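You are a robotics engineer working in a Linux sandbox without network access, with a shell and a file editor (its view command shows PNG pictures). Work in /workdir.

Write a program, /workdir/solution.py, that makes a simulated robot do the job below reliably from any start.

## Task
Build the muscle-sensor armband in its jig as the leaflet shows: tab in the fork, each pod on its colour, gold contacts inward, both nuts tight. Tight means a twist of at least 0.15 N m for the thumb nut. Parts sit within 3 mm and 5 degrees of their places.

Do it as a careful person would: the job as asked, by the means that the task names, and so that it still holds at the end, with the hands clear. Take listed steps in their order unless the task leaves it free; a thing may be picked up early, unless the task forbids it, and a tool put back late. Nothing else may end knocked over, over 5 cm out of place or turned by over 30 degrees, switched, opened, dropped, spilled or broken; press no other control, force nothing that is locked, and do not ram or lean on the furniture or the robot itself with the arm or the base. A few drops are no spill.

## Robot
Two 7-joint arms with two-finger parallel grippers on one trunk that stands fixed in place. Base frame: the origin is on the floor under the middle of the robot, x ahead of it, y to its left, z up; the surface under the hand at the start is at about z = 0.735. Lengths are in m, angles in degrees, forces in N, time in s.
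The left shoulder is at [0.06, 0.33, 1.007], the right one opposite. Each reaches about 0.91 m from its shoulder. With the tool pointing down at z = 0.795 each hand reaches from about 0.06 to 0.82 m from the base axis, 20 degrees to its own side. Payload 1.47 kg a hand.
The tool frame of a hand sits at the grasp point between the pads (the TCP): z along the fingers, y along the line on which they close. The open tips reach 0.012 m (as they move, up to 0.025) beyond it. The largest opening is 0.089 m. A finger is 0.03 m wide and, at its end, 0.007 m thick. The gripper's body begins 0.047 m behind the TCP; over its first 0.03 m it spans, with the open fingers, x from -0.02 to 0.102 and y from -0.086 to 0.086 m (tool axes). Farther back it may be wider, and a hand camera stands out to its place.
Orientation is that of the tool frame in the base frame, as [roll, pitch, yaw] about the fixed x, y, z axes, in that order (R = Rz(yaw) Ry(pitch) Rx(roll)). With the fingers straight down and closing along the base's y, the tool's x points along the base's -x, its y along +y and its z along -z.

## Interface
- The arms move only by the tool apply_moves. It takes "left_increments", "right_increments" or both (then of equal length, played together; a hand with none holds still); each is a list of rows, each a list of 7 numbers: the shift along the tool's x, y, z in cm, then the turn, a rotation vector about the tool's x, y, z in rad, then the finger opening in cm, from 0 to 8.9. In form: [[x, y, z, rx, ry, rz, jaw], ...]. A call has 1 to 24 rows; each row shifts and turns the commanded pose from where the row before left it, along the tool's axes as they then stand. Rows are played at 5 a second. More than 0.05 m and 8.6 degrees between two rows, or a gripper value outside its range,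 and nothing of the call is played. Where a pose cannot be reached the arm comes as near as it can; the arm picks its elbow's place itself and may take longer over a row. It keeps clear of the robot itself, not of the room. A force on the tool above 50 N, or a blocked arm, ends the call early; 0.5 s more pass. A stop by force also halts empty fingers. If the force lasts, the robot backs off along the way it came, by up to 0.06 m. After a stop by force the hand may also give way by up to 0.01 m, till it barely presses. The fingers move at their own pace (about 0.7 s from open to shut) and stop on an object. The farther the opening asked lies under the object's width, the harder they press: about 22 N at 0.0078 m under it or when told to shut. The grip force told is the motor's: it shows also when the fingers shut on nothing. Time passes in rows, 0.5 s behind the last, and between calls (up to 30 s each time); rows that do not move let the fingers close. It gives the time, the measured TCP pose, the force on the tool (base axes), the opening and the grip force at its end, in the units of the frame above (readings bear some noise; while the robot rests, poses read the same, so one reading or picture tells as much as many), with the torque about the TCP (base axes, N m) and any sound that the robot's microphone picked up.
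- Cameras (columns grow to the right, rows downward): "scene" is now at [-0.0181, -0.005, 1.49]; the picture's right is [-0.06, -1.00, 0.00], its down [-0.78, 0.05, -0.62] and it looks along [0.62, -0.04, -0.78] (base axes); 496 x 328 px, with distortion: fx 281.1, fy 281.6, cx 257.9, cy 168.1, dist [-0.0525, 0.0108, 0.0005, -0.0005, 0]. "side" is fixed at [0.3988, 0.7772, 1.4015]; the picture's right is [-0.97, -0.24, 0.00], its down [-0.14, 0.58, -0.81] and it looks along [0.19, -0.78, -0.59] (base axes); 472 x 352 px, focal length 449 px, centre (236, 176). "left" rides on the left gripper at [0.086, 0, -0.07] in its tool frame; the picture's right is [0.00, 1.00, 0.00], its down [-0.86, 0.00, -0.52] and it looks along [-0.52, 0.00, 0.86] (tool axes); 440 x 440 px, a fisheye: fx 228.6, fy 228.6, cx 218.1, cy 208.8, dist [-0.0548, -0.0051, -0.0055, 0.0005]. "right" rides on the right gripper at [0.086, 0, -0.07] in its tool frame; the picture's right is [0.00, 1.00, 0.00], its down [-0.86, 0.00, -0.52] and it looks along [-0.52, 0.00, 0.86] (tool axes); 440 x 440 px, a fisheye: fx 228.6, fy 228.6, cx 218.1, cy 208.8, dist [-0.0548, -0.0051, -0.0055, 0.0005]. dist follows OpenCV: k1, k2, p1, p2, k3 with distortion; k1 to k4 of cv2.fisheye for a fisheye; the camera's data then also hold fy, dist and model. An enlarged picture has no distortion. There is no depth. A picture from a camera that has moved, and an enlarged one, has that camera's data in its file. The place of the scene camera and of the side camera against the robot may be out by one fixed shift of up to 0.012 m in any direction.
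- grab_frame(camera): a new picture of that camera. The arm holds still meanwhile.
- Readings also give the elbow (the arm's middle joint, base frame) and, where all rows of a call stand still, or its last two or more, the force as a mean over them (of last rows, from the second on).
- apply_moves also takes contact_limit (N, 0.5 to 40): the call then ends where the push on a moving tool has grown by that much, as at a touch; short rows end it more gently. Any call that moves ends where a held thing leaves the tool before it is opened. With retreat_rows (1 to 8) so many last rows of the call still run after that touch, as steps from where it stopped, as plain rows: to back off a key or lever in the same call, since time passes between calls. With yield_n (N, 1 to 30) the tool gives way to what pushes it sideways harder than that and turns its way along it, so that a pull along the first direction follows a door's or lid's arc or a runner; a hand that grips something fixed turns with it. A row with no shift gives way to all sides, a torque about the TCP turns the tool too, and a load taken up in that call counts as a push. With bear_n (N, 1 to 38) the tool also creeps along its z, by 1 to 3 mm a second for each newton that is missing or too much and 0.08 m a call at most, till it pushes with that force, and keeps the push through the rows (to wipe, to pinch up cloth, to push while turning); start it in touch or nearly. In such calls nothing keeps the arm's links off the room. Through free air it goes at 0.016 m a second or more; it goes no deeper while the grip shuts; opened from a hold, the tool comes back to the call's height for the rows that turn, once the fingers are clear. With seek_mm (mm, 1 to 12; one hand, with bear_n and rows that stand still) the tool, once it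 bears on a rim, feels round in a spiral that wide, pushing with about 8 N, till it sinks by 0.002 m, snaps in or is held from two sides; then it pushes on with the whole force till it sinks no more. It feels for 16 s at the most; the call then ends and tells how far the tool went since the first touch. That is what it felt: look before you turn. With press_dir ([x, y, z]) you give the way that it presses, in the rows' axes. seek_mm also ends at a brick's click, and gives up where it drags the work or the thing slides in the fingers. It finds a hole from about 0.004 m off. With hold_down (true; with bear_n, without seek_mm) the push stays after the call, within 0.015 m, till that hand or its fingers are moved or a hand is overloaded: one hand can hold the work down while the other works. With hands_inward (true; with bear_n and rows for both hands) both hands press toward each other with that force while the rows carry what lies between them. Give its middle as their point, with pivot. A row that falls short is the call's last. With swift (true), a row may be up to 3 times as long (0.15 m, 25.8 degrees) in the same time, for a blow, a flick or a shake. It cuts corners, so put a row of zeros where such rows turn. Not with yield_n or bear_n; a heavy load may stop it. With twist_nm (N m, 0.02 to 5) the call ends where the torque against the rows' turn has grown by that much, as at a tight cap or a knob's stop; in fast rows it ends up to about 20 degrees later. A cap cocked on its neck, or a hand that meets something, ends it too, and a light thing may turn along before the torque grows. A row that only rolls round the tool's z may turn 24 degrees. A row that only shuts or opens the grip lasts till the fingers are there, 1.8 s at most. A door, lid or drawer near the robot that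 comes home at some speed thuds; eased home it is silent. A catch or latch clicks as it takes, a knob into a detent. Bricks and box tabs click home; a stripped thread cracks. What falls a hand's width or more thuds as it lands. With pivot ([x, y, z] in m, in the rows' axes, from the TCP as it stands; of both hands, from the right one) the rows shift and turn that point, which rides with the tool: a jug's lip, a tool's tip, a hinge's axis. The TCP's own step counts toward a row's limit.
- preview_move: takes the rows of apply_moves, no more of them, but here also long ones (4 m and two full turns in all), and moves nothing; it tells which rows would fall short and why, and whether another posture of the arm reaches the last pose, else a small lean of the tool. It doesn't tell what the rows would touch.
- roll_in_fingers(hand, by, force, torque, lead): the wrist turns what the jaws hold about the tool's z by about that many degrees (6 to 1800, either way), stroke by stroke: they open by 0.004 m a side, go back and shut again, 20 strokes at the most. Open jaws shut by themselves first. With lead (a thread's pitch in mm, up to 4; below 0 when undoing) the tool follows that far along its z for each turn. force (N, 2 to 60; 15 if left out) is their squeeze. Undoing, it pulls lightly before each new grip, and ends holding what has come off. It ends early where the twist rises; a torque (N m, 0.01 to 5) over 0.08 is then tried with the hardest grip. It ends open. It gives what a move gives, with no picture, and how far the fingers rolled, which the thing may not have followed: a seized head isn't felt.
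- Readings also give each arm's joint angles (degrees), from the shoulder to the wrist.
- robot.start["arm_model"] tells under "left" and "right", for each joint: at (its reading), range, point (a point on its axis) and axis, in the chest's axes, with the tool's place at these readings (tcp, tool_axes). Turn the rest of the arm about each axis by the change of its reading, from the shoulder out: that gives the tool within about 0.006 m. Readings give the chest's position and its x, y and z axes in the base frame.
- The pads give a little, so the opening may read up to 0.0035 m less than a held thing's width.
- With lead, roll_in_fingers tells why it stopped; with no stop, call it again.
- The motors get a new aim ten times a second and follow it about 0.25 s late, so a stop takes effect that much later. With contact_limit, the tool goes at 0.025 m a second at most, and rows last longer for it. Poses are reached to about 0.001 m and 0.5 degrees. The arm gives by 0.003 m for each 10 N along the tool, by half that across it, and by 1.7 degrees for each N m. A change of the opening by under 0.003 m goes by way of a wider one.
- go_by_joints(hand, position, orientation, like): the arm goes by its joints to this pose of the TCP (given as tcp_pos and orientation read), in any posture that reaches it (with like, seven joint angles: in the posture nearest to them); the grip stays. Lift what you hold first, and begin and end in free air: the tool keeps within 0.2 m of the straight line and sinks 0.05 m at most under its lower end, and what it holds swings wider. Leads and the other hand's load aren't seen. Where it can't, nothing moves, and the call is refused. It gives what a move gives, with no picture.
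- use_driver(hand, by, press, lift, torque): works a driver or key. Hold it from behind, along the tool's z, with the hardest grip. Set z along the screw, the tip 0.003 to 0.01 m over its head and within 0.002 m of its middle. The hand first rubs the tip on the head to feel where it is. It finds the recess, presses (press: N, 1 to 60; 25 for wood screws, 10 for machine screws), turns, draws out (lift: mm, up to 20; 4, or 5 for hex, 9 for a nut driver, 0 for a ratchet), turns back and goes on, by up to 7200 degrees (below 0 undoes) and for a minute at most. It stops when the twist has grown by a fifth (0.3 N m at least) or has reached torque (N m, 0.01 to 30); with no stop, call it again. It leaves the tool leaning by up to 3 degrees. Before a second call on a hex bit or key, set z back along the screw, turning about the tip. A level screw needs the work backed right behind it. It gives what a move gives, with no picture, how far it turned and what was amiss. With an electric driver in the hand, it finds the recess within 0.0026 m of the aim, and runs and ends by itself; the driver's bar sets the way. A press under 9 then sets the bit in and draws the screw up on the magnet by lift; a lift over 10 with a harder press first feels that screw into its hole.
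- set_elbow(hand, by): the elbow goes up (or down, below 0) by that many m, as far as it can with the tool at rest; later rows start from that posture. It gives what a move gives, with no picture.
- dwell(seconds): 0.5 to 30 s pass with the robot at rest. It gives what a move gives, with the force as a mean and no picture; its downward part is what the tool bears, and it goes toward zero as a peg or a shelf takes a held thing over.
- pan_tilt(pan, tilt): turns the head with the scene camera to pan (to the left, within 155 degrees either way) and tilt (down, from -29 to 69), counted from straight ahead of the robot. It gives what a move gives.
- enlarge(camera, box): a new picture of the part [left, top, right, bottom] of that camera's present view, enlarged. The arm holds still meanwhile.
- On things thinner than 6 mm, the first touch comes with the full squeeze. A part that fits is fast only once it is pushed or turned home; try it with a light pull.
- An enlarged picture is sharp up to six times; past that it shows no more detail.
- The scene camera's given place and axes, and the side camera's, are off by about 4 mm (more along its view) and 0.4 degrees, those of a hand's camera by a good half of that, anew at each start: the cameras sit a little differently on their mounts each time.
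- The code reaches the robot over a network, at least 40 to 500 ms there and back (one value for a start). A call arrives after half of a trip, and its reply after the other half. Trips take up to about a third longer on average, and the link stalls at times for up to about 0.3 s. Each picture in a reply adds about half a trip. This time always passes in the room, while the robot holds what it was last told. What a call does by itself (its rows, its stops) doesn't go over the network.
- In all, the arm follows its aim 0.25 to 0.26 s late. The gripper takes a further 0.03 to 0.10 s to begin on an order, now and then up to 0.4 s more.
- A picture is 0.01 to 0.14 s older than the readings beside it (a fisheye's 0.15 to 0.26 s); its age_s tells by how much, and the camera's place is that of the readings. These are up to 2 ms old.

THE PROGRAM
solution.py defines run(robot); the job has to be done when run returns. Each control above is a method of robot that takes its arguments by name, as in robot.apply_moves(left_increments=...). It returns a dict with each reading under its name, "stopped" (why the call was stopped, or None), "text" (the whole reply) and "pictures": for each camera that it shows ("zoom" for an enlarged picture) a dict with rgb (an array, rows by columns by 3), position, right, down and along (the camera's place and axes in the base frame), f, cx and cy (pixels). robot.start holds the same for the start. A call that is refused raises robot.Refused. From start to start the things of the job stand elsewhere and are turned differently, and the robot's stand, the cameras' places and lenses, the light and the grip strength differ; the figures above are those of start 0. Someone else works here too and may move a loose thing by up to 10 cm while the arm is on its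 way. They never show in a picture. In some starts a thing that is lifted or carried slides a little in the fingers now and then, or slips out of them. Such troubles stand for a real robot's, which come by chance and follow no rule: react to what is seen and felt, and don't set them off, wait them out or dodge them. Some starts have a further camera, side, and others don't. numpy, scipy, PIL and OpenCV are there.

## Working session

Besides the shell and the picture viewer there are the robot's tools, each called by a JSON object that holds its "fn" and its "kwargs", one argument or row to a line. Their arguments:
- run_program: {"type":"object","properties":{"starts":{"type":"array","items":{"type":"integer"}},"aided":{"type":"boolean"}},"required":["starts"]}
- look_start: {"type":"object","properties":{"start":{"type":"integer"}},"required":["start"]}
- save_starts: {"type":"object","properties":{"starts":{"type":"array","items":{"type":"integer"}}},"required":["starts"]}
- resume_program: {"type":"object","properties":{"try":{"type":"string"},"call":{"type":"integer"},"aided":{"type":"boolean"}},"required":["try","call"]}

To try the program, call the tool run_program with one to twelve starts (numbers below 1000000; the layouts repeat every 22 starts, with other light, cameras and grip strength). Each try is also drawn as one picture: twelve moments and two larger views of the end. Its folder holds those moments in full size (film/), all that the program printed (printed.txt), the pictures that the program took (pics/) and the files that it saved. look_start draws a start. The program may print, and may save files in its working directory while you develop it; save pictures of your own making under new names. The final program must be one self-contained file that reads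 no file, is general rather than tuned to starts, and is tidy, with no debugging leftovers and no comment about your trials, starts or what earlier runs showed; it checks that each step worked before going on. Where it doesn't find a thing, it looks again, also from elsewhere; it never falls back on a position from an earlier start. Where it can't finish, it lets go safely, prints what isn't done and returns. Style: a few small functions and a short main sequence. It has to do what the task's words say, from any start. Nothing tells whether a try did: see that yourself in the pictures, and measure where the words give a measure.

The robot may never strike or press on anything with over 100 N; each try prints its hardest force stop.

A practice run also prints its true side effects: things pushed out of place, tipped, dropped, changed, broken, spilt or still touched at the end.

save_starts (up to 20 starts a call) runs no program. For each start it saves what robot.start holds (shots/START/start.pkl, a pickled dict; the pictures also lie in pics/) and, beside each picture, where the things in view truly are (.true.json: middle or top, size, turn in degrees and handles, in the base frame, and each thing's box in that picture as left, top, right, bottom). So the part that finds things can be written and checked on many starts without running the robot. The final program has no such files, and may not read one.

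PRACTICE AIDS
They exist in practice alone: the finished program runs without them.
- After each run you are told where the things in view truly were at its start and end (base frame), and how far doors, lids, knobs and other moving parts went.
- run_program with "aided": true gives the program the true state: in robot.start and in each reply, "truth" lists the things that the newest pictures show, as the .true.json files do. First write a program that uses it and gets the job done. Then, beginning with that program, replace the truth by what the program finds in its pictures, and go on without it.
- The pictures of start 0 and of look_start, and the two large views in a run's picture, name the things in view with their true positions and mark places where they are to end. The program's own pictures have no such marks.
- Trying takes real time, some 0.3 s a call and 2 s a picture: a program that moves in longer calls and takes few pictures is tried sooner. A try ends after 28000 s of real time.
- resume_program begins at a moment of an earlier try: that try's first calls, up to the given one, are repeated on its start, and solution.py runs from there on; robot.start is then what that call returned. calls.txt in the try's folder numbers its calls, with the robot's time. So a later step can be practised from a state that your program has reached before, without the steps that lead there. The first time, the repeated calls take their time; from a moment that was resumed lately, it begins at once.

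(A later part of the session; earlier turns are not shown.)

```bash
cd /workdir; cat src/b_vision.py
```

```text
# ---------------------------------------------------------------- seeing

def sample(image, uv):
    uv = uv.astype('f4')
    return cv2.remap(image, uv[..., 0], uv[..., 1], cv2.INTER_LINEAR, borderMode=cv2.BORDER_REPLICATE)


def tints(rgb):
    rgb = rgb.astype('f4') + 10
    return np.log(np.stack([rgb[..., 0] / rgb[..., 1], rgb[..., 2] / rgb[..., 1], rgb.mean(-1)], -1))


def table_tint(camera, rgb):
    """The table's tint in a picture, and how much brightness may count: little if it shows no table."""
    tint = tints(rgb[::4, ::4]).reshape(-1, 3)
    table = tint[np.abs(tint[:, :2] - TABLE_TINT).max(1) < 0.15]
    if len(table) > len(tint) / 10:
        camera.cast = np.median(table[:, :2], 0)
        return np.float32([*camera.cast, np.median(table[:, 2]), 2.5])
    return np.float32([*camera.cast, np.median(tint[:, 2]) - 0.2, 0.8])


def likeness(rgb, table):
    """How well each pixel fits each of the COLOURS: 1 for the one that it fits best."""
    weights = np.float32([6, 6, table[3]])
    known, tint = np.float32(list(COLOURS.values())) * weights, (tints(rgb) - table[:3]) * weights
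    cost = np.minimum(*((known[:, k] ** 2).sum(1) - 2 * tint @ known[:, k].T for k in (0, 1)))
    return np.exp((cost.min(-1, keepdims=True) - cost) / 2)


class View:
    """A picture without distortion; its camera's mount corrects the pose that the robot told."""

    def __init__(self, camera, told, f, centre, rgb, hands=(), table=None):
        self.camera, self.told, self.f, self.centre, self.rgb = camera, told, f, np.array(centre), rgb
        self.hands, self.tone = hands, np.sqrt(rgb.astype('f4') + 8)
        self.table = table_tint(camera, rgb) if table is None else table

    @property
    def pose(self):
        return self.told @ self.camera.mount

    def project(self, points):
        d = carry(inv(self.pose), points)
        return self.centre + self.f * d[..., :2] / np.maximum(d[..., 2:], 1e-3)

    def scale(self, point):
        """Pixels to the metre at this point."""
        return self.f / carry(inv(self.pose), point)[2]

    def holds(self, uv, border=2):
        return ((uv > border) & (uv < np.array(self.rgb.shape[1::-1]) - 1 - border)).all(-1)

    def crop(self, point, radius, scale):
        k, half = min(1, scale / self.scale(point)), int(radius * min(scale, self.scale(point))) + 4
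        shift = half - k * self.project(point)
        size = int(2 * half / k) + 9
        corner = np.round(self.project(point)) - size // 2
        rgb = cv2.getRectSubPix(self.rgb, (size | 1, size | 1), tuple(corner + size // 2))
        rgb = cv2.GaussianBlur(rgb, (0, 0), 0.45 / k) if k < 0.8 else rgb
        rgb = cv2.warpAffine(rgb, np.c_[k * np.eye(2), shift + k * corner], (2 * half + 1, 2 * half + 1))
        return View(self.camera, self.told, k * self.f, k * self.centre + shift, rgb, self.hands, self.table)

    def colours(self, uv):
        return likeness(sample(self.rgb, uv), self.table)

    def outline(self, shape, T, blockers=()):
        """What should show of a shape: edge points with their pixel places, normals and lengths
        (mm); spots with their pixel places, colours and weights; and the share that is in sight."""
        eye, scale, blockers = self.pose[:3, 3], self.scale(T[:3, 3]), [*blockers, *self.hands]
        E, S = shape.seen(carry(inv(T), eye), scale)
        P, Q = carry(T, E[:, :3]), carry(T, S[:, :3])
        uv, st = self.project(P), self.project(Q)
        along = self.project(P + E[:, 3:6] @ T[:3, :3].T) - uv
        length = np.linalg.norm(along, axis=1) * 1000 / scale
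        area = shape.pitch ** 2 * (unit(eye - Q) * (S[:, 3:6] @ T[:3, :3].T)).sum(1)
        i, k = self.holds(uv) & ~hidden(P, eye, blockers), self.holds(st) & ~hidden(Q, eye, blockers)
        edges = E[i, :3], uv[i], unit(along[i])[:, ::-1] * [1, -1], length[i]
        return edges, (st[k], S[k, 6].astype(int), area[k]), i.mean() if i.any() else 0

    def nearest_edges(self, uv, normal, reach):
        """How far along each normal the picture has an edge, and how clear it is (0 to 1)."""
        blur, k = max(0.7, reach / 5), np.arange(-reach - 2, reach + 3)
        line, side = uv[:, None] + k[:, None] * normal[:, None], normal[:, None, ::-1] * [1, -1]
        tone = cv2.GaussianBlur(self.tone, (0, 0), blur)
        profile = sum(sample(tone, line + a * side) for a in (-blur, 0, blur)) / 3
        g = np.linalg.norm(profile[:, 2:] - profile[:, :-2], axis=2) * max(blur, 1.2)
        a, b, c, k = g[:, :-2], g[:, 1:-1], g[:, 2:], k[2:-2]
        peak = np.where((b >= a) & (b > c), b, 0)
        best = np.arange(len(uv)), (np.sqrt(peak) * np.exp(-(k / reach) ** 2)).argmax(1)
        fine = np.clip(0.5 * (a - c)[best] / np.minimum((a - 2 * b + c)[best], -1e-6), -1, 1)
        return k[best[1]] + fine, np.clip(peak[best] / 0.5, 0, 1)


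def slide(view, shape, guesses, radius):
    """Slides each guessed pose over the picture to where edges and colours agree best. Yields how
    well they agree, and the ray from the camera to the shape's middle."""
    middle = carry(guesses[0], shape.middle)
    view = view.crop(middle, 1.5 * shape.radius + radius, np.clip(34 / shape.radius, 700, 2000))
    tone, n = cv2.GaussianBlur(view.tone, (0, 0), 0.7), int(radius * view.scale(middle)) + 1
    gv, gu = np.gradient(tone, axis=(0, 1))
    edges = np.array([np.linalg.norm(gu * np.cos(a) + gv * np.sin(a), axis=2) for a in np.arange(8) * np.pi / 8])
    edges = np.clip((edges - 0.8 * np.roll(edges, 4, 0)) / 0.35, 0, 1)
    edges = [(e + cv2.dilate(e, np.ones((3, 3)))) / 2 for e in edges]
    maps = np.r_[edges, likeness(view.rgb, view.table).transpose(2, 0, 1)].astype('f4') - 0.4
    windows = sliding_window_view(np.pad(maps, ((0, 0), (n, n), (n, n))), (2 * n + 1, 2 * n + 1), (1, 2))
    for T in guesses:
        (_, uv, normal, length), (st, colour, area), _ = view.outline(shape, T)
        way = np.round(np.arctan2(normal[:, 1], normal[:, 0]) * 8 / np.pi).astype(int) % 8
        u, v = np.round(np.r_[uv, st]).astype(int).T
        merit = np.tensordot(np.float32(np.r_[length, area]), windows[np.r_[way, 8 + colour], v, u], 1)
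        pixel = view.project(carry(T, shape.middle)) + np.unravel_index(merit.argmax(), merit.shape)[::-1] - n
        yield merit.max(), unit(view.pose[:3, :3] @ np.r_[pixel - view.centre, view.f])


def meeting_point(eyes, rays, near):
    """Where rays meet; one ray alone meets the level of the given point."""
    across = [np.eye(3) - np.outer(ray, ray) for ray in rays] + [np.outer(Z, Z) / 500]
    return np.linalg.solve(sum(across), sum(A @ p for A, p in zip(across, [*eyes, near])))


def slack(mm, degrees, R=np.eye(3)):
    """How far a pose may be off along and about each of three axes."""
    return block_diag(R * mm / 1000, R * np.radians(degrees))


ON_FLOOR, UNEVEN, ANYHOW = slack([20, 20, 0.1], [0.01, 0.01, 10]), slack([10, 10, 3], [2, 2, 10]), slack(10, 10)
SURE, FAIR, POOR = 0.72, 0.5, 0.3


def fit(views, shape, T, play, blockers=(), mount_play=np.zeros((6, 6)), reaches=(2.5, 1.5, 0.8, 0.5)):
    """Brings the shape's edges onto those of the pictures, sought within ever smaller reaches (mm).
    The camera's mount may be given some play too."""
    play, moved, camera = block_diag(play, mount_play), np.zeros(12), views[0].camera
    for reach in reaches:
        middle, rows = carry(T, shape.middle), []
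        for view in views:
            points, uv, normal, length = view.outline(shape, T, blockers)[0]
            if len(uv):
                scale, eye, P = view.scale(middle), view.pose, carry(T, points)
                pixels = max(2, round(reach * scale / 1000))
                off, clear = view.nearest_edges(uv, normal, pixels)
                d = carry(inv(eye), P)
                g = view.f * np.c_[normal, -(normal * d[:, :2]).sum(1) / d[:, 2]] / d[:, 2:]
                w = g @ eye[:3, :3].T
                rows.append(np.c_[w, np.cross(P - middle, w), -g, -np.cross(d, g), off,
                                  clear * length / 2, np.full(len(uv), pixels / 3)])
        if not rows:
            break
        rows, step = np.concatenate(rows), np.zeros(12)
        J, (off, weight, width) = rows[:, :12] @ play, rows[:, 12:].T
        for _ in range(6):
            w = weight / (1 + ((J @ step - off) / width) ** 2) ** 2
            step = np.linalg.solve(J.T @ (J * w[:, None]) + np.eye(12), J.T @ (w * off) - moved)
        moved, step = moved + step, play @ step
        T = pose(step[:3]) @ turned(T, turn(step[3:6]), middle)
        camera.mount = camera.mount @ pose(step[6:9], turn(step[9:]))
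    return T


def judge(view, shape, T, blockers=()):
    """How well a pose explains the picture: a merit to compare poses by, and a grade from 0 to 1."""
    (_, uv, normal, length), (st, colour, area), share = view.outline(shape, T, blockers)
    if share < 0.1 or not len(st):
        return 0, 0
    width = max(1.2, view.scale(T[:3, 3]) * 0.0004)
    off, clear = view.nearest_edges(uv, normal, round(2 * width))
    edge = clear * np.exp(-(off / width) ** 2)
    tint = view.colours(st[None])[0, np.arange(len(st)), colour]
    own = area * (colour == list(COLOURS).index(shape.colour)) + 1e-9
    grade = np.average(edge, weights=length) * np.average(tint, weights=own) ** 0.5 * min(1, share / 0.45)
    return length @ (edge - 0.5) + area @ (tint - 0.4), grade


Match = namedtuple('Match', 'pose merit grade')


def best_match(views, shape, starts, play, blockers=()):
    """The best of the fits from these poses."""
    fits = (fit(views, shape, T, play, blockers) for T in starts)
    return max((Match(T, *np.mean([judge(view, shape, T, blockers) for view in views], 0)) for T in fits),
               key=lambda match: match.merit)


def locate(views, shape, guesses, radius, play, blockers=(), tries=4, also=()):
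    """The best match within a radius of the guesses, or right at one of the further poses."""
    slid, starts = zip(guesses, *(slide(view, shape, guesses, radius) for view in views)), list(also)
    spread = play[:3, :3] @ play[:3, :3].T
    follow = spread @ inv(spread + 5e-7 * np.eye(3))
    for T, *hits in sorted(slid, key=lambda row: -sum(merit for merit, _ in row[1:]))[:tries]:
        middle = carry(T, shape.middle)
        met = meeting_point([view.pose[:3, 3] for view in views], [ray for _, ray in hits], middle)
        starts.append(pose(follow @ (met - middle)) @ T)
    return best_match(views, shape, starts, play, blockers)


def way_round(views, shape, match, flips, play, blockers):
    """The match, or one of its flips if that is clearly better."""
    other = best_match(views, shape, [match.pose @ flip for flip in flips], play, blockers) if flips else match
    return other if other.merit > match.merit + 2 and other.grade > match.grade else match


def tipped(shape, T):
    """The poses that tip a shape a little to all sides."""
    return [turned(T, turn(0.005 / shape.radius * np.array(tip)), carry(T, shape.middle))
            for tip in itertools.product((0, -1, 1, -2, 2), (0, -1, 1, -2, 2), (0, -1, 1))]


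def tumbled(shape, T):
    """Poses of all orientations about a shape's middle."""
    return [pose(carry(T, shape.middle) - R @ shape.middle, R) for R in Rotation.random(500, random_state=0).as_matrix()]


def recognise(views, shape, expected, guesses, blockers):
    """The match for a shape that should be in an expected pose, but may lie otherwise or lean on something."""
    match, good = locate(views, shape, guesses, 0.02, UNEVEN, blockers, also=expected), 0.66 if shape.flips else FAIR
    for vary, anew in ((tipped, True), (tumbled if shape.flips else tipped, False), (tipped, False), (None, False)):
        match = way_round(views, shape, match, shape.flips, UNEVEN, blockers)
        if match.grade > good or vary is None:
            return match
        guesses = vary(shape, expected[0] if anew else match.pose)
        match = locate(views, shape, guesses, 0.025, ANYHOW, blockers, 6, [match.pose])


def stitch(camera, pictures, hands=()):
    """One view from enlarged pictures that a camera took from one place."""
    first = pictures[0]
    f, boxes = first['f'], []
    for p in pictures:
        boxes.append((np.array([[0, 0], p['rgb'].shape[1::-1]]) - [p['cx'], p['cy']]) * f / p['f'])
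    low = np.min(boxes, (0, 1))
    size = np.round(np.max(boxes, (0, 1)) - low).astype(int)
    rgb, filled = np.zeros((*size[::-1], 3), 'f4'), np.zeros(size[::-1], bool)
    for p, box in zip(pictures, boxes):
        M = np.c_[np.eye(2) * f / p['f'], box[0] - low]
        tile = cv2.warpAffine(np.float32(p['rgb']) + 1, M, size, borderMode=cv2.BORDER_REPLICATE)
        inside = cv2.warpAffine(np.ones(p['rgb'].shape[:2], 'u1'), M, size, flags=cv2.INTER_NEAREST) > 0
        gain = np.median(rgb[inside & filled] / tile[inside & filled]) if (inside & filled).any() else 1
        rgb[~filled] = gain * tile[~filled]
        filled |= inside
    return View(camera, picture_pose(first), f, -low, rgb - 1, hands)


def picture_pose(picture):
    axes = np.array([picture['right'], picture['down'], picture['along']]).T
    return pose(picture['position'], Rotation.from_matrix(axes).as_matrix())


def table_map(view, colour, height=0):
    """A grid over the table, and how much of the colour the view shows at each of its points."""
    grid = np.stack(np.meshgrid(np.arange(0.25, 1, 0.004), np.arange(-0.55, 0.7, 0.004), TABLE + height), -1)[:, :, 0]
    uv = view.project(grid)
    return grid, view.colours(uv)[..., list(COLOURS).index(colour)] * view.holds(uv)


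def likely_places(view, shape):
    """The places where the shape's colour gathers in a patch or band of its size, best first."""
    grid, colour = table_map(view, shape.colour, shape.spots[:, 2].mean())
    own = shape.spots[shape.spots[:, 6] == list(COLOURS).index(shape.colour)]
    low, high = np.percentile(np.linalg.norm(own[:, :2], axis=1), (0, 90)) / 0.004
    r = np.hypot(*np.mgrid[-32:33, -32:33])
    inside, outside = (r > low - 2) & (r < high), (r > high + 2) & (r < high + 6) | (r < low - 4)
    heat = cv2.filter2D(colour, -1, inside / inside.sum() - 0.8 * outside / outside.sum())
    for _ in range(40):
        if heat.max() < 0.22:
            return
        place = grid.reshape(-1, 3)[heat.argmax()]
        heat[np.abs(grid - place).max(2) < max(0.022, shape.radius / 2)] = 0
        yield place


def resting(shape, place, floor, rests, yaws):
    """The poses in which a shape may rest with its middle over a place."""
    poses = []
    for rest, yaw in itertools.product(rests, yaws):
        R = about(Z, yaw) @ rest
        poses.append(pose([*(place - R @ shape.middle)[:2], floor - (shape.cloud @ R[2]).min()], R))
    return poses
```

```bash
cd /workdir; cat src/c_robot.py
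```

```text
# ---------------------------------------------------------------- the robot

class Trouble(Exception):
    """A step did not work out."""


class Link:
    """Calls the robot's controls and keeps its newest readings."""

    def __init__(self, robot):
        self.robot, self.now = robot, dict(robot.start)

    def __call__(self, control, **arguments):
        try:
            reply = getattr(self.robot, control)(**arguments)
        except self.robot.Refused as refusal:
            raise Trouble(f'{control} was refused: {refusal}')
        self.now.update(reply)
        return reply


class Camera:
    def __init__(self, link, name):
        self.link, self.name, self.mount, self.cast = link, name, np.eye(4), TABLE_TINT
        self.lens = link.robot.start['pictures'][name]

    def look(self, told, points, hands=(), tiles=(1, 1)):
        """An enlarged view of the points, from the pose that the camera is told to have."""
        lens, tiles = self.lens, np.array(tiles)
        K = np.array([[lens['f'], 0, lens['cx']], [0, lens['fy'], lens['cy']], [0, 0, 1]])
        model, size = cv2.fisheye if lens['model'] == 'fisheye' else cv2, np.array(lens['rgb'].shape[1::-1])
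        ahead = np.maximum(carry(inv(told @ self.mount), points), [-9, -9, 0.02])
        ahead = np.clip(ahead / ahead[:, 2:], -1, 1)
        uv = model.projectPoints(ahead[:, None], np.zeros(3), np.zeros(3), K, lens['dist'])[0][:, 0]
        low, high = np.clip([uv.min(0), uv.max(0)], 0.05 * size, 0.95 * size)
        pitch = (high - low) / (tiles + 0.15)
        half = size * np.clip((1.15 * pitch / size).max(), 1 / 6, 0.9) / 2
        middles = [np.clip(low + (np.add(k, 0.575)) * pitch, half, size - 1 - half) for k in np.ndindex(*tiles)]
        boxes = [np.r_[m - half, m + half].round().astype(int).tolist() for m in middles]
        pictures = [self.link('enlarge', camera=self.name, box=box)['pictures']['zoom'] for box in boxes]
        return stitch(self, pictures, hands)


def hand_boxes(gap):
    """The gripper as boxes in the tool frame, each with its x, y and z range: fingers first, camera last."""
    g, boxes = gap * 500, []
    for a, b, *z in ((0, 7, 13, 25), (0, 14, -15, 13), (-4, 18, -25, -15), (-4, 33, -35, -25), (-4, 55, -47, -35)):
        boxes += [(-15.5, 15.5, g + a, g + b, *z), (-15.5, 15.5, -g - b, -g - a, *z)]
    boxes += [(-22, 32, -65, 65, -78, -47), (-60, 60, -65, 65, -300, -78), (32, 102, -25, 25, -110, -52)]
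    return np.reshape(boxes, (-1, 3, 2)) / 1000


def clearance(boxes, T, cloud):
    """How far boxes at the pose T stay from a cloud of points, up to 2 cm; below 0 they overlap."""
    points = carry(inv(T), cloud)
    points = points[((points > boxes[..., 0].min(0) - 0.02) & (points < boxes[..., 1].max(0) + 0.02)).all(1)]
    return (np.abs(points[:, None] - boxes.mean(2)) - np.diff(boxes)[..., 0] / 2).max(2).min(initial=0.02)


def lowest(boxes, T):
    return T[2, 3] + (boxes * T[2, :3, None]).min(2).sum(1).min()


def raised(T, height):
    return pose(height * Z) @ T


def distance(A, B):
    """How far apart two poses are, in mm and in degrees."""
    return 1000 * np.linalg.norm(A[:3, 3] - B[:3, 3]), np.degrees(np.linalg.norm(rotvec(A[:3, :3] @ B[:3, :3].T)))


class Arm:
    def __init__(self, link, name):
        self.link, self.name, self.side = link, name, 1 if name == 'left' else -1
        model, chest = link.now['arm_model'][name], pose(link.now['chest position'], np.array(link.now['chest axes']).T)
        self.at, self.limits = np.radians(model['at']), np.radians(model['range'])
        self.points, self.axes = carry(chest, np.array(model['point'])), unit(np.array(model['axis']) @ chest[:3, :3].T)
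        self.tool, self.shoulder = chest @ pose(model['tcp'], np.array(model['tool_axes']).T), self.points[0]
        self.camera, self.aim, self.jaw, self.load = Camera(link, name), self.pose, 0.089, None
        self.eye = inv(self.pose) @ picture_pose(self.camera.lens)
        self.home = pose([0.27, 0.06 + 0.39 * self.side, 1.02], about(X, 180))

    def read(self, reading):
        return self.link.now[f'{self.name}_{reading}']

    @property
    def pose(self):
        return pose(self.read('tcp_pos'), Rotation.from_euler('xyz', self.read('orientation'), degrees=True).as_matrix())

    def look(self, points):
        """An enlarged view of the points, taken once the arm has settled."""
        self.link('dwell', seconds=1)
        return self.camera.look(self.pose @ self.eye, points, self.solids())

    def solids(self):
        """The fingers and the gripper's body, which may hide things from a camera."""
        normals = np.r_[-np.eye(3), np.eye(3)]
        boxes = hand_boxes(self.read('finger_gap'))[:-2]
        return placed([np.c_[normals, np.r_[-box[:, 0], box[:, 1]]] for box in boxes], self.pose)

    def forward(self, q):
        """The tool's pose at these joint angles, and how each joint moves it."""
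        T, points, axes = np.eye(4), [], []
        for axis, point, change in zip(self.axes, self.points, q - self.at):
            points.append(carry(T, point))
            axes.append(T[:3, :3] @ axis)
            T = T @ turned(np.eye(4), turn(axis * change), point)
        T = T @ self.tool
        return T, np.c_[np.cross(axes, T[:3, 3] - np.array(points)), 0.3 * np.array(axes)].T

    def spare(self, T):
        """How much farther the arm could stretch at this pose of the tool."""
        wrist = carry(inv(T), self.shoulder) + 0.247 * Z
        return 0.646 - np.hypot(np.hypot(*wrist[:2]) - 0.076, wrist[2])

    def within_reach(self, T):
        while self.spare(T) < 0 and np.linalg.norm((T[:3, 3] - self.shoulder)[:2]) > 0.3:
            T = pose(unit(self.shoulder - T[:3, 3]) * [0.002, 0.002, 0]) @ T
        return T

    def posture(self, T):
        """Joint angles for a pose, with the elbow up and no joint near its end, or None."""
        out = T[:3, 3] - 0.2 * T[:3, 2] - self.shoulder
        q, free = np.r_[-self.side * np.arctan2(out[1], out[0]), np.radians([25, 0, 95, 0, 60, 0])], [0, 1, 3, 4, 5, 6]
        R = self.forward(q)[0][:3, :3].T @ T[:3, :3]
        q[6] = -self.side * np.arctan2(R[1, 0] - R[0, 1], R[0, 0] + R[1, 1])
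        for _ in range(40):
            now, J = self.forward(q)
            J, miss = J[:, free], np.r_[(T - now)[:3, 3], 0.3 * rotvec(T[:3, :3] @ now[:3, :3].T)]
            if np.linalg.norm(miss) < 5e-4:
                q = (q + np.pi) % (2 * np.pi) - np.pi
                return q if np.all(np.abs(q - self.limits.mean(1)) < np.diff(self.limits)[:, 0] / 2 - 0.1) else None
            step = J.T @ np.linalg.solve(J @ J.T + (1e-6 + 0.02 * miss @ miss) * np.eye(6), miss)
            q[free] += step * min(1, 0.5 / np.abs(step).max())
        return None

    def move(self, *path, step=0.045, **options):
        """Moves the tool straight from pose to pose. Tells whether it got there."""
        rows, way = [], unit((path[-1] - (self.aim, *path)[-2])[:3, 3])
        for T in path:
            change = inv(self.aim) @ T
            shift, spin, self.aim = change[:3, 3], rotvec(change[:3, :3]), T
            n = int(max(np.linalg.norm(shift) / step, np.linalg.norm(spin) / 0.14)) + 1
            rows += [np.r_[turn(-spin * k / n) @ shift * 100 / n, spin / n, self.jaw * 100].tolist() for k in range(n)]
        stopped = any(self.link('apply_moves', **{f'{self.name}_increments': rows[k:k + 24]}, **options)['stopped']
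                      for k in range(0, len(rows), 24))
        if stopped and 'contact_limit' in options:
            self.aim = pose(way * (way @ (self.pose - self.aim)[:3, 3])) @ self.aim
        astray = max(distance(self.pose, self.aim)) > 3.5
        if astray:
            self.aim = self.pose
        return not (stopped or astray)

    def set_jaw(self, opening):
        self.jaw = float(np.clip(opening, 0, 0.089))
        self.move(self.aim)

    def holds_something(self):
        return self.read('finger_gap') > self.jaw + 0.003 and self.read('grasp_force') > 5

    def jump(self, T):
        """Goes to a pose by the joints, which keeps the elbow upright, or else straight."""
        q, euler = self.posture(T), Rotation.from_matrix(T[:3, :3]).as_euler('xyz', degrees=True)
        if q is None:
            return self.move(T, step=0.02)
        try:
            stopped = self.link('go_by_joints', hand=self.name, position=T[:3, 3].tolist(),
                                orientation=euler.tolist(), like=np.degrees(q).tolist())['stopped']
        except Trouble:
            return self.move(T, step=0.02)
        self.aim = self.pose if stopped else T
        return not stopped

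    def route(self, A, B, splits=2):
        """The stops of a way by the joints, enough that it neither sags nor swings wide, and the poses passed."""
        q0, q1 = self.posture(A), self.posture(B)
        if q0 is None or q1 is None:
            return None
        count = int(max(distance(A, B)[0] / 25, np.abs(q1 - q0).max() / 0.12)) + 3
        passed = [self.forward(q)[0] for q in np.linspace(q0, q1, count)]
        line, track = np.linspace(A[:3, 3], B[:3, 3], count), np.array(passed)[:, :3, 3]
        if splits and (track[:, 2].min() < line[:, 2].min() - 0.015 or np.linalg.norm(track - line, axis=1).max() > 0.15):
            middle = self.within_reach(pose(line[count // 2], passed[count // 2][:3, :3]))
            first, second = self.route(A, middle, splits - 1), self.route(middle, B, splits - 1)
            if first and second:
                return first[0] + second[0], first[1] + second[1]
        return [B], passed

    def travel(self, T, cloud, load=()):
        """Goes through the air to a pose. It sets out and arrives as much higher and farther back as
        keeps hand and load clear of the cloud."""
        start, boxes = self.aim, np.array([*hand_boxes(max(self.jaw, self.read('finger_gap'))), *load])
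        room = min(0.012, clearance(boxes, start, cloud), clearance(boxes, T, cloud)) - 0.003
        low, best = min(lowest(boxes, start), lowest(boxes, T)) - 0.005, (-np.inf, start, [T])
        detours = [pose([-back, 0, up]) for back, up in ((0, 0), (0, 0.02), (0.03, 0.02), (0.07, 0.04), (0.13, 0.06))]
        for i, k in sorted(np.ndindex(5, 5), key=sum):
            A, B = self.within_reach(detours[i] @ start), self.within_reach(detours[k] @ T)
            stops, passed = self.route(A, B) or ([], [])
            margin = min((min(clearance(boxes, P, cloud) - room, lowest(boxes, P) - low) for P in passed), default=-np.inf)
            best = max(best, (margin, A, stops), key=lambda way: way[0])
            if margin > 0:
                break
        for go, P in ((self.move, best[1]), *((self.jump, P) for P in best[2]), (self.move, T)):
            if max(distance(self.aim, P)) > 0.3 and not go(P):
                raise Trouble(f'the {self.name} arm was stopped on its way')
```

```bash
cd /workdir; cat src/d_cell.py
```

```text
# ---------------------------------------------------------------- the parts and where they are

UPRIGHT = [np.eye(3)]
POD_RESTS = UPRIGHT + [about(X, 90) @ about(Z, a) for a in (0, 90, 180, 270)]
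NUT_RESTS = [about(Y, a) for a in (0, 90, 180)]
Grip = namedtuple('Grip', 'pose width cost')
Goal = namedtuple('Goal', 'pose cost entry lean seat')


def grips_round(point, widths, yaws, tilts, holds):
    """Grips from all sides. A hold is how far a point lies from the finger tips and aside (mm), and its cost."""
    for yaw, tilt, (depth, aside, cost) in itertools.product(yaws, tilts, holds):
        R = about(Z, yaw) @ DOWN @ about(Y, tilt)
        yield Grip(pose((point + R @ [aside, 0, depth - 25]) / 1000, R), widths[yaw % 180 > 0], cost)


def pod_grips():
    holds = (11, 0, 0), (11, 4, 1.3), (11, -4, 1.3), (4, 0, 1.2), (0, 7, 4), (0, -7, 4), (-3, 0, 12)
    return grips_round([0, -0.8, 36], (0.0168, 0.026), range(0, 360, 90), range(-105, 106, 15), holds)


def nut_grips():
    holds = (5.5, 0, 0), (2, 0, 6), (2.5, 8, 3), (2.5, -8, 3), (-1, 7, 12), (-1, -7, 12)
    return grips_round([0, 0, 9.5], (0.0218, 0.0218), range(0, 360, 30), range(-180, 180, 15), holds)


def band_grips():
    """Across a ring's band at one of its slots."""
    for yaw, flip, tilt in itertools.product(SLOTS.values(), (90, 270), range(-30, 31, 15)):
        R = about(Z, yaw + flip) @ DOWN @ about(Y, tilt)
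        T = pose(about(Z, yaw) @ X * PITCH_CIRCLE / 1000 - R @ [-0.008 * np.sign(R[2, 0].round(3)), 0, 0.025], R)
        yield Grip(raised(T, 0.0025 - lowest(hand_boxes(0.0185), T)), 0.0185, abs(tilt) / 5)


class Thing:
    """A shape with its pose as far as known, and the grade of the picture that gave it."""

    def __init__(self, name, shape, grips=(), seats=(), entry=0, lean=1, yaws=(0,), rests=UPRIGHT, screwed=False):
        self.name, self.shape, self.grips, self.seats, self.screwed = name, shape, list(grips), seats, screwed
        self.entry, self.lean, self.yaws, self.rests, self.small = entry, lean, yaws, rests, shape.radius < 0.04
        self.pose, self.grade, self.done, self.pushes = None, 0, False, 0
        self.last_at, self.not_at, self.last_overview = [], [], None

    @property
    def middle(self):
        return carry(self.pose, self.shape.middle)

    @property
    def cloud(self):
        return carry(self.pose, self.shape.cloud)

    def surroundings(self, margin):
        return (self.cloud[::9, None] + margin * np.r_[np.eye(3), -np.eye(3)]).reshape(-1, 3)

    def sits_at(self, T, above=0):
        """Whether the thing is in this pose, or no more than so much above it."""
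        off, axes = self.middle - carry(T, self.shape.middle), [2] if self.screwed else [0, 2]
        return np.linalg.norm(off - np.clip(off[2], 0, above) * Z) < 0.0025 and \
            all(angle(self.pose[:3, k], T[:3, k]) < 0.15 / self.shape.radius for k in axes)

    def lose(self):
        if self.grade > SURE:
            self.last_at = [self.middle]
        self.pose, self.grade, self.done = None, 0, False


def armband():
    """The parts in the leaflet's order. Their seats are given from the pod ring's place."""
    def seat(a, z, yaw):
        return pose(about(Z, a) @ X * PITCH_CIRCLE / 1000 + z * Z, about(Z, yaw))
    studs = [seat(a, 0.0565, yaw) for a in (0, 180) for yaw in range(0, 360, 30)]
    return [
        Thing('pod ring', pod_ring_shape(), band_grips(), [np.eye(4)], 0.014, yaws=range(0, 360, 6)),
        *(Thing(f'{colour} pod', pod_shape(colour), pod_grips(), [seat(a, 0.0007, a - 90)], 0.013, 9,
                range(0, 360, 15), POD_RESTS) for colour, a in SLOTS.items()),
        Thing('top ring', top_ring_shape(), band_grips(), [pose(0.0465 * Z, about(Z, a)) for a in (0, 180)], 0.023,
              yaws=range(0, 180, 6)),
        *(Thing(f'{which} nut', nut_shape(), nut_grips(), studs, 0.013, 1, range(0, 360, 15), NUT_RESTS, True)
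          for which in ('first', 'second'))]


class Cell:
    """The robot, and what it knows of the things on the table."""

    def __init__(self, robot):
        self.link = Link(robot)
        self.arms, self.head = [Arm(self.link, name) for name in ('left', 'right')], Camera(self.link, 'scene')
        self.jig, self.leaflet, self.parts = Thing('jig', jig_shape()), Thing('leaflet', leaflet_shape()), armband()
        self.ring, self.floor, self.head_pose, self.overview = self.parts[0], TABLE, None, None
        self.wall = self.clutter = np.zeros((0, 3))

    def known(self, but=None):
        return [t for t in (self.jig, self.leaflet, *self.parts) if t.pose is not None and t is not but]

    def cloud(self, but=None):
        return np.concatenate([self.wall, *(t.cloud for t in self.known(but))])

    def blockers(self, but=None):
        return [s for t in self.known(but) for s in placed(t.shape.solids, t.pose)]

    def park(self, arm):
        if max(distance(arm.pose, arm.home)) > 15:
            arm.travel(arm.home, self.cloud())

    def go(self, arm, T):
        """Takes an empty hand to a pose, the other one out of its way."""
        self.park(self.arms[arm is self.arms[0]])
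        arm.travel(T, self.cloud())

    def look_over_table(self):
        for arm in self.arms:
            self.park(arm)
        corners = np.array([[0.33, 0.6, TABLE], [0.33, -0.5, TABLE], [1, 0.1, TABLE + 0.05]])
        self.overview = self.head.look(self.head_pose, corners, [s for arm in self.arms for s in arm.solids()], (3, 2))
        return self.overview

    def poses_to_look_from(self, arm, point, range_):
        """Poses of a hand, all round a point, from which its camera looks at that point."""
        cloud, out = np.r_[self.cloud(), self.clutter], unit(np.cross(point - arm.shoulder, Z))
        for lean, yaw in itertools.product((0, 15, 30, 45), range(0, 360, 30)):
            R = about(out, lean) @ about(Z, yaw) @ DOWN
            T = pose(point - R @ carry(arm.eye, range_ * Z), R)
            if arm.spare(T) > 0.01 and lowest(hand_boxes(0.089), T) > self.floor + 0.095 \
                    and clearance(hand_boxes(0.089), T, cloud) > 0.019 and arm.posture(T) is not None:
                yield T

    def tour(self, arm, point, count):
        """Takes a hand to so many poses, as unlike as can be, from which it looks at a point."""
        poses, used = list(self.poses_to_look_from(arm, point, 0.26)), []
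        for _ in range(min(count, len(poses))):
            used.append(max(poses, key=lambda T: min((distance(T, U)[1] for U in used), default=0)
                            - angle(T[:3, 2], -Z) / 3))
            self.go(arm, used[-1])
            yield

    def nearest_arm(self, point):
        return min(self.arms, key=lambda arm: np.linalg.norm(arm.shoulder - point))

    def two_views(self, arm, points):
        """Views of the points from a little to the left and to the right of where a hand is, and so
        far back that the fingers do not hide them."""
        here, views = arm.aim, []
        back = np.clip(0.024 - (carry(inv(here), points) @ [1, 0, 0.75]).min(), 0, 0.03)
        for side in (-0.04, 0.04):
            T = here @ pose([-back, side, 0])
            T = arm.within_reach(raised(T, max(0, (here - T)[2, 3])))
            ways = (T, arm.within_reach(here @ pose(side * Y)))
            arm.move(next((T for T in ways if clearance(hand_boxes(arm.jaw), T, self.cloud()) > 0.005), here), step=0.02)
            views.append(arm.look(points))
        return views

    def seats(self, part):
        """The poses in which a part belongs in the armband."""
        base = self.ring.pose if self.ring.done else raised(self.jig.pose, PLATE)
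        taken = [p for p in self.parts if p.done and p is not part and p.screwed]
        return [base @ seat for seat in part.seats if not any(p.sits_at(base @ seat) for p in taken)]

    def rest_poses(self, part, place):
        """How a part may rest at a place: on the table, on the jig's plate or on what is built there."""
        x, y, _ = carry(inv(self.jig.pose), place)
        heights = [PLATE * (max(abs(x), abs(y + 0.01)) < 0.087)]
        if self.ring.done and np.hypot(x, y) < 0.06 + part.shape.radius and part.shape.colour in ('teal', 'white'):
            heights.append(0.062)
        return [T for h in heights for T in resting(part.shape, place, self.floor + h, part.rests, part.yaws)]

    def may_be_at(self, part, place):
        taken = [t.middle for t in self.known(part) if t.grade > SURE and t.small and part.small]
        return np.linalg.norm((place - self.nearest_arm(place).shoulder)[:2]) < 0.92 and \
            all(np.linalg.norm(place - p) > 0.014 for p in taken + part.not_at)

    def is_background(self, part, match):
        """Whether a match is hidden by a fixture, or was to be seen already while the part was elsewhere."""
        middle = carry(match.pose, part.shape.middle)
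        fixtures = [s for t in (self.jig, self.leaflet) for s in placed(t.shape.solids, t.pose)]
        if hidden(middle[None], self.overview.pose[:3, 3], fixtures)[0]:
            return True
        view, place = part.last_overview or (None, middle)
        return np.linalg.norm(middle - place) > 0.025 and \
            best_match([view], part.shape, [match.pose], ON_FLOOR).grade > 0.8 * match.grade

    def search(self, view, part):
        """Looks all over a view for a part and keeps the best place for it."""
        eye, blockers = view.pose[:3, 3], self.blockers(part)
        places = (p for p in likely_places(view, part.shape)
                  if self.may_be_at(part, p) and not hidden(p[None] + PLATE * Z, eye, [*blockers, *view.hands])[0])
        for place in itertools.chain(part.last_at, places):
            guesses = self.rest_poses(part, place)
            if view.holds(view.project(carry(guesses[0], part.shape.middle))):
                match = locate([view], part.shape, guesses, 0.03, ON_FLOOR, blockers, 3)
                if match.grade > max(part.grade, POOR) and self.may_be_at(part, carry(match.pose, part.shape.middle)) \
                        and not self.is_background(part, match):
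                    part.pose, part.grade = match.pose, match.grade
            if part.grade > SURE:
                break

    def survey(self):
        """Sees whether the loose parts are still where they were, and seeks those that are not."""
        view = self.look_over_table()
        loose = sorted((p for p in self.parts if not p.done), key=lambda p: (p.small, p.shape.colour == 'white'))
        for part in (p for p in loose if p.pose is not None):
            match = locate([view], part.shape, [part.pose], 0.003, ON_FLOOR, self.blockers(part), also=[part.pose])
            if match.grade > FAIR and part.grade > SURE:
                part.last_overview = view, part.middle
            elif match.grade < 0.35 and view.outline(part.shape, part.pose, self.blockers(part))[2] > 0.5:
                part.lose()
        for part in (p for p in loose if p.pose is None):
            self.search(view, part)
            if part.grade > SURE:
                part.last_overview = view, part.middle

    def inspect(self, arm, part):
        """Finds the exact pose of a part that a hand is above. Tells whether it is there."""
        for _ in range(2):
            place, views = part.middle, self.two_views(arm, part.surroundings(0.014))
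            seats = [T for T in self.seats(part) if np.linalg.norm(carry(T, part.shape.middle) - place) < 0.03]
            match = recognise(views, part.shape, [part.pose, *seats[:2]], [part.pose, *self.rest_poses(part, place)],
                              self.blockers(part))
            if match.grade < 0.4 or np.linalg.norm(carry(match.pose, part.shape.middle) - place) < 0.012:
                break
            part.pose = match.pose
        if match.grade < (0.55 if part.small else 0.42):
            part.not_at.append(place)
            part.lose()
            return False
        part.pose, part.grade, part.last_at, part.not_at = match.pose, 1, [], []
        if part.screwed and angle(match.pose[:3, 2], Z) > 10:
            part.pose = match.pose @ pose(R=about(Z, np.degrees(np.arctan2(match.pose[2, 1], match.pose[2, 0]))))
        return True

    def confirm(self, part):
        """Takes a closer look at where a part seems to be."""
        if part.pose is None:
            return False
        arm = self.nearest_arm(part.middle)
        for _ in self.tour(arm, part.middle, 1):
            return self.inspect(arm, part)
        part.not_at.append(part.middle)
        part.lose()
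        return False

    def seek(self, part):
        """Looks with the hands' cameras for a part that the head's camera does not show well."""
        if self.confirm(part):
            return
        around = [self.jig.middle + [x, y, 0] for x in (0.08, -0.2) for y in (0.25, -0.25)]
        for point in (*part.last_at, self.jig.middle, *around):
            arm, point = self.nearest_arm(point), np.r_[point[:2], self.floor + 0.02]
            for _ in self.tour(arm, point, 2):
                self.search(arm.look(point + disc(0.14, 0)), part)
                if self.confirm(part):
                    return
        part.not_at = []
        raise Trouble(f'the {part.name} is not to be found')

    def find_jig(self):
        """The jig's pose as the head's camera shows it, and that pose brought to the table's height."""
        view, shape = self.look_over_table(), self.jig.shape
        for place in itertools.islice(likely_places(view, shape), 4):
            guesses = [pose([*place[:2], TABLE + h], about(Z, a)) for h in (-0.016, 0, 0.016) for a in range(-110, -69, 2)]
            seen, _, grade = locate([view], shape, guesses, 0.06, slack(20, [0.4, 0.4, 5]), tries=2)
            if grade > 0.45:
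                eye, ray = view.pose[:3, 3], (seen - view.pose)[:3, 3]
                yaw = np.degrees(np.arctan2(seen[1, 0], seen[0, 0]))
                return seen, pose(eye + ray * (TABLE - eye[2]) / ray[2], about(Z, yaw))
        raise Trouble('the jig is not to be seen')

    def find_obstacles(self):
        """Finds the leaflet, the wall at the table's right edge, and other bulky things on the table."""
        behind = self.jig.pose @ pose(0.16 * Y)
        view = self.head.look(self.head_pose, carry(behind, 1.3 * self.leaflet.shape.cloud - 0.05 * Y))
        guesses = [behind @ pose(R=about(Z, a)) for a in range(-10, 11, 2)]
        found = locate([view], self.leaflet.shape, guesses, 0.08, slack([20, 20, 0.1], [0.2, 0.2, 5]), tries=2).pose
        self.leaflet.pose, view = found @ pose(-0.004 * Y), self.overview
        grid, table = table_map(view, 'table')
        edge = grid[np.argmax((table[:, 25:125] > 0.5).mean(1) > 0.3), 0, 1]
        self.wall = np.mgrid[0.2:1:0.02, edge:edge + 0.01, TABLE:TABLE + 0.4:0.02].reshape(3, -1).T
        covered = hidden(grid.reshape(-1, 3), view.pose[:3, 3], [*self.blockers(), *view.hands]).reshape(table.shape)
        other = np.uint8((table < 0.5) & view.holds(view.project(grid)) & ~covered)
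        bulky = grid[::3, ::3][cv2.morphologyEx(other, cv2.MORPH_OPEN, np.ones((12, 12)))[::3, ::3] > 0]
        self.clutter = np.concatenate([bulky + height * Z for height in (0.02, 0.05, 0.08, 0.11, 0.14)])

    def calibrate(self, arm, count, play):
        """Fits the jig's pose and the mount of a hand's camera to views from several sides."""
        jig, views, blockers = self.jig, [], self.blockers(self.jig)
        for _ in self.tour(arm, jig.middle, count):
            views += self.two_views(arm, carry(jig.pose, rect(210, 210, 8, y=-10) / 1000))
        if not views:
            raise Trouble(f'the {arm.name} camera cannot get to the jig')
        if play.any():
            seen = [locate([view], jig.shape, [jig.pose], 0.03, slack([20, 20, 10], [0.3, 0.3, 2]), blockers).pose
                    for view in views]
            jig.pose = pose(np.median(seen - jig.pose, 0)[:3, 3] * [1, 1, 0]) @ jig.pose
        jig.pose = fit(views, jig.shape, jig.pose, play, blockers, slack(2, 0.1), (6, 5, 4, 3, 2, 1.5, 1, 0.8, 0.5, 0.5))
        if np.mean([judge(view, jig.shape, jig.pose, blockers)[1] for view in views]) < POOR:
            raise Trouble(f'the {arm.name} camera does not show the jig as it should')

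    def set_up(self):
        """Finds the jig and the obstacles, and brings the three cameras into line on the jig."""
        for arm in self.arms:
            arm.jump(arm.home)
        self.link('pan_tilt', pan=6, tilt=49)
        self.head_pose = picture_pose(self.link('grab_frame', camera='scene')['pictures']['scene'])
        seen, self.jig.pose = self.find_jig()
        self.head.mount = inv(self.head_pose) @ self.jig.pose @ inv(seen) @ self.head_pose
        self.find_obstacles()
        near, leaflet = self.nearest_arm(self.jig.middle), inv(self.jig.pose) @ self.leaflet.pose
        self.calibrate(near, 3, slack([20, 20, 0.2], [0.005, 0.005, 2]))
        self.leaflet.pose, self.floor = self.jig.pose @ leaflet, self.jig.pose[2, 3]
        self.head.mount = inv(self.head_pose) @ self.jig.pose @ inv(seen) @ self.head_pose
        self.calibrate(self.arms[near is self.arms[0]], 2, slack(0, 0))
```

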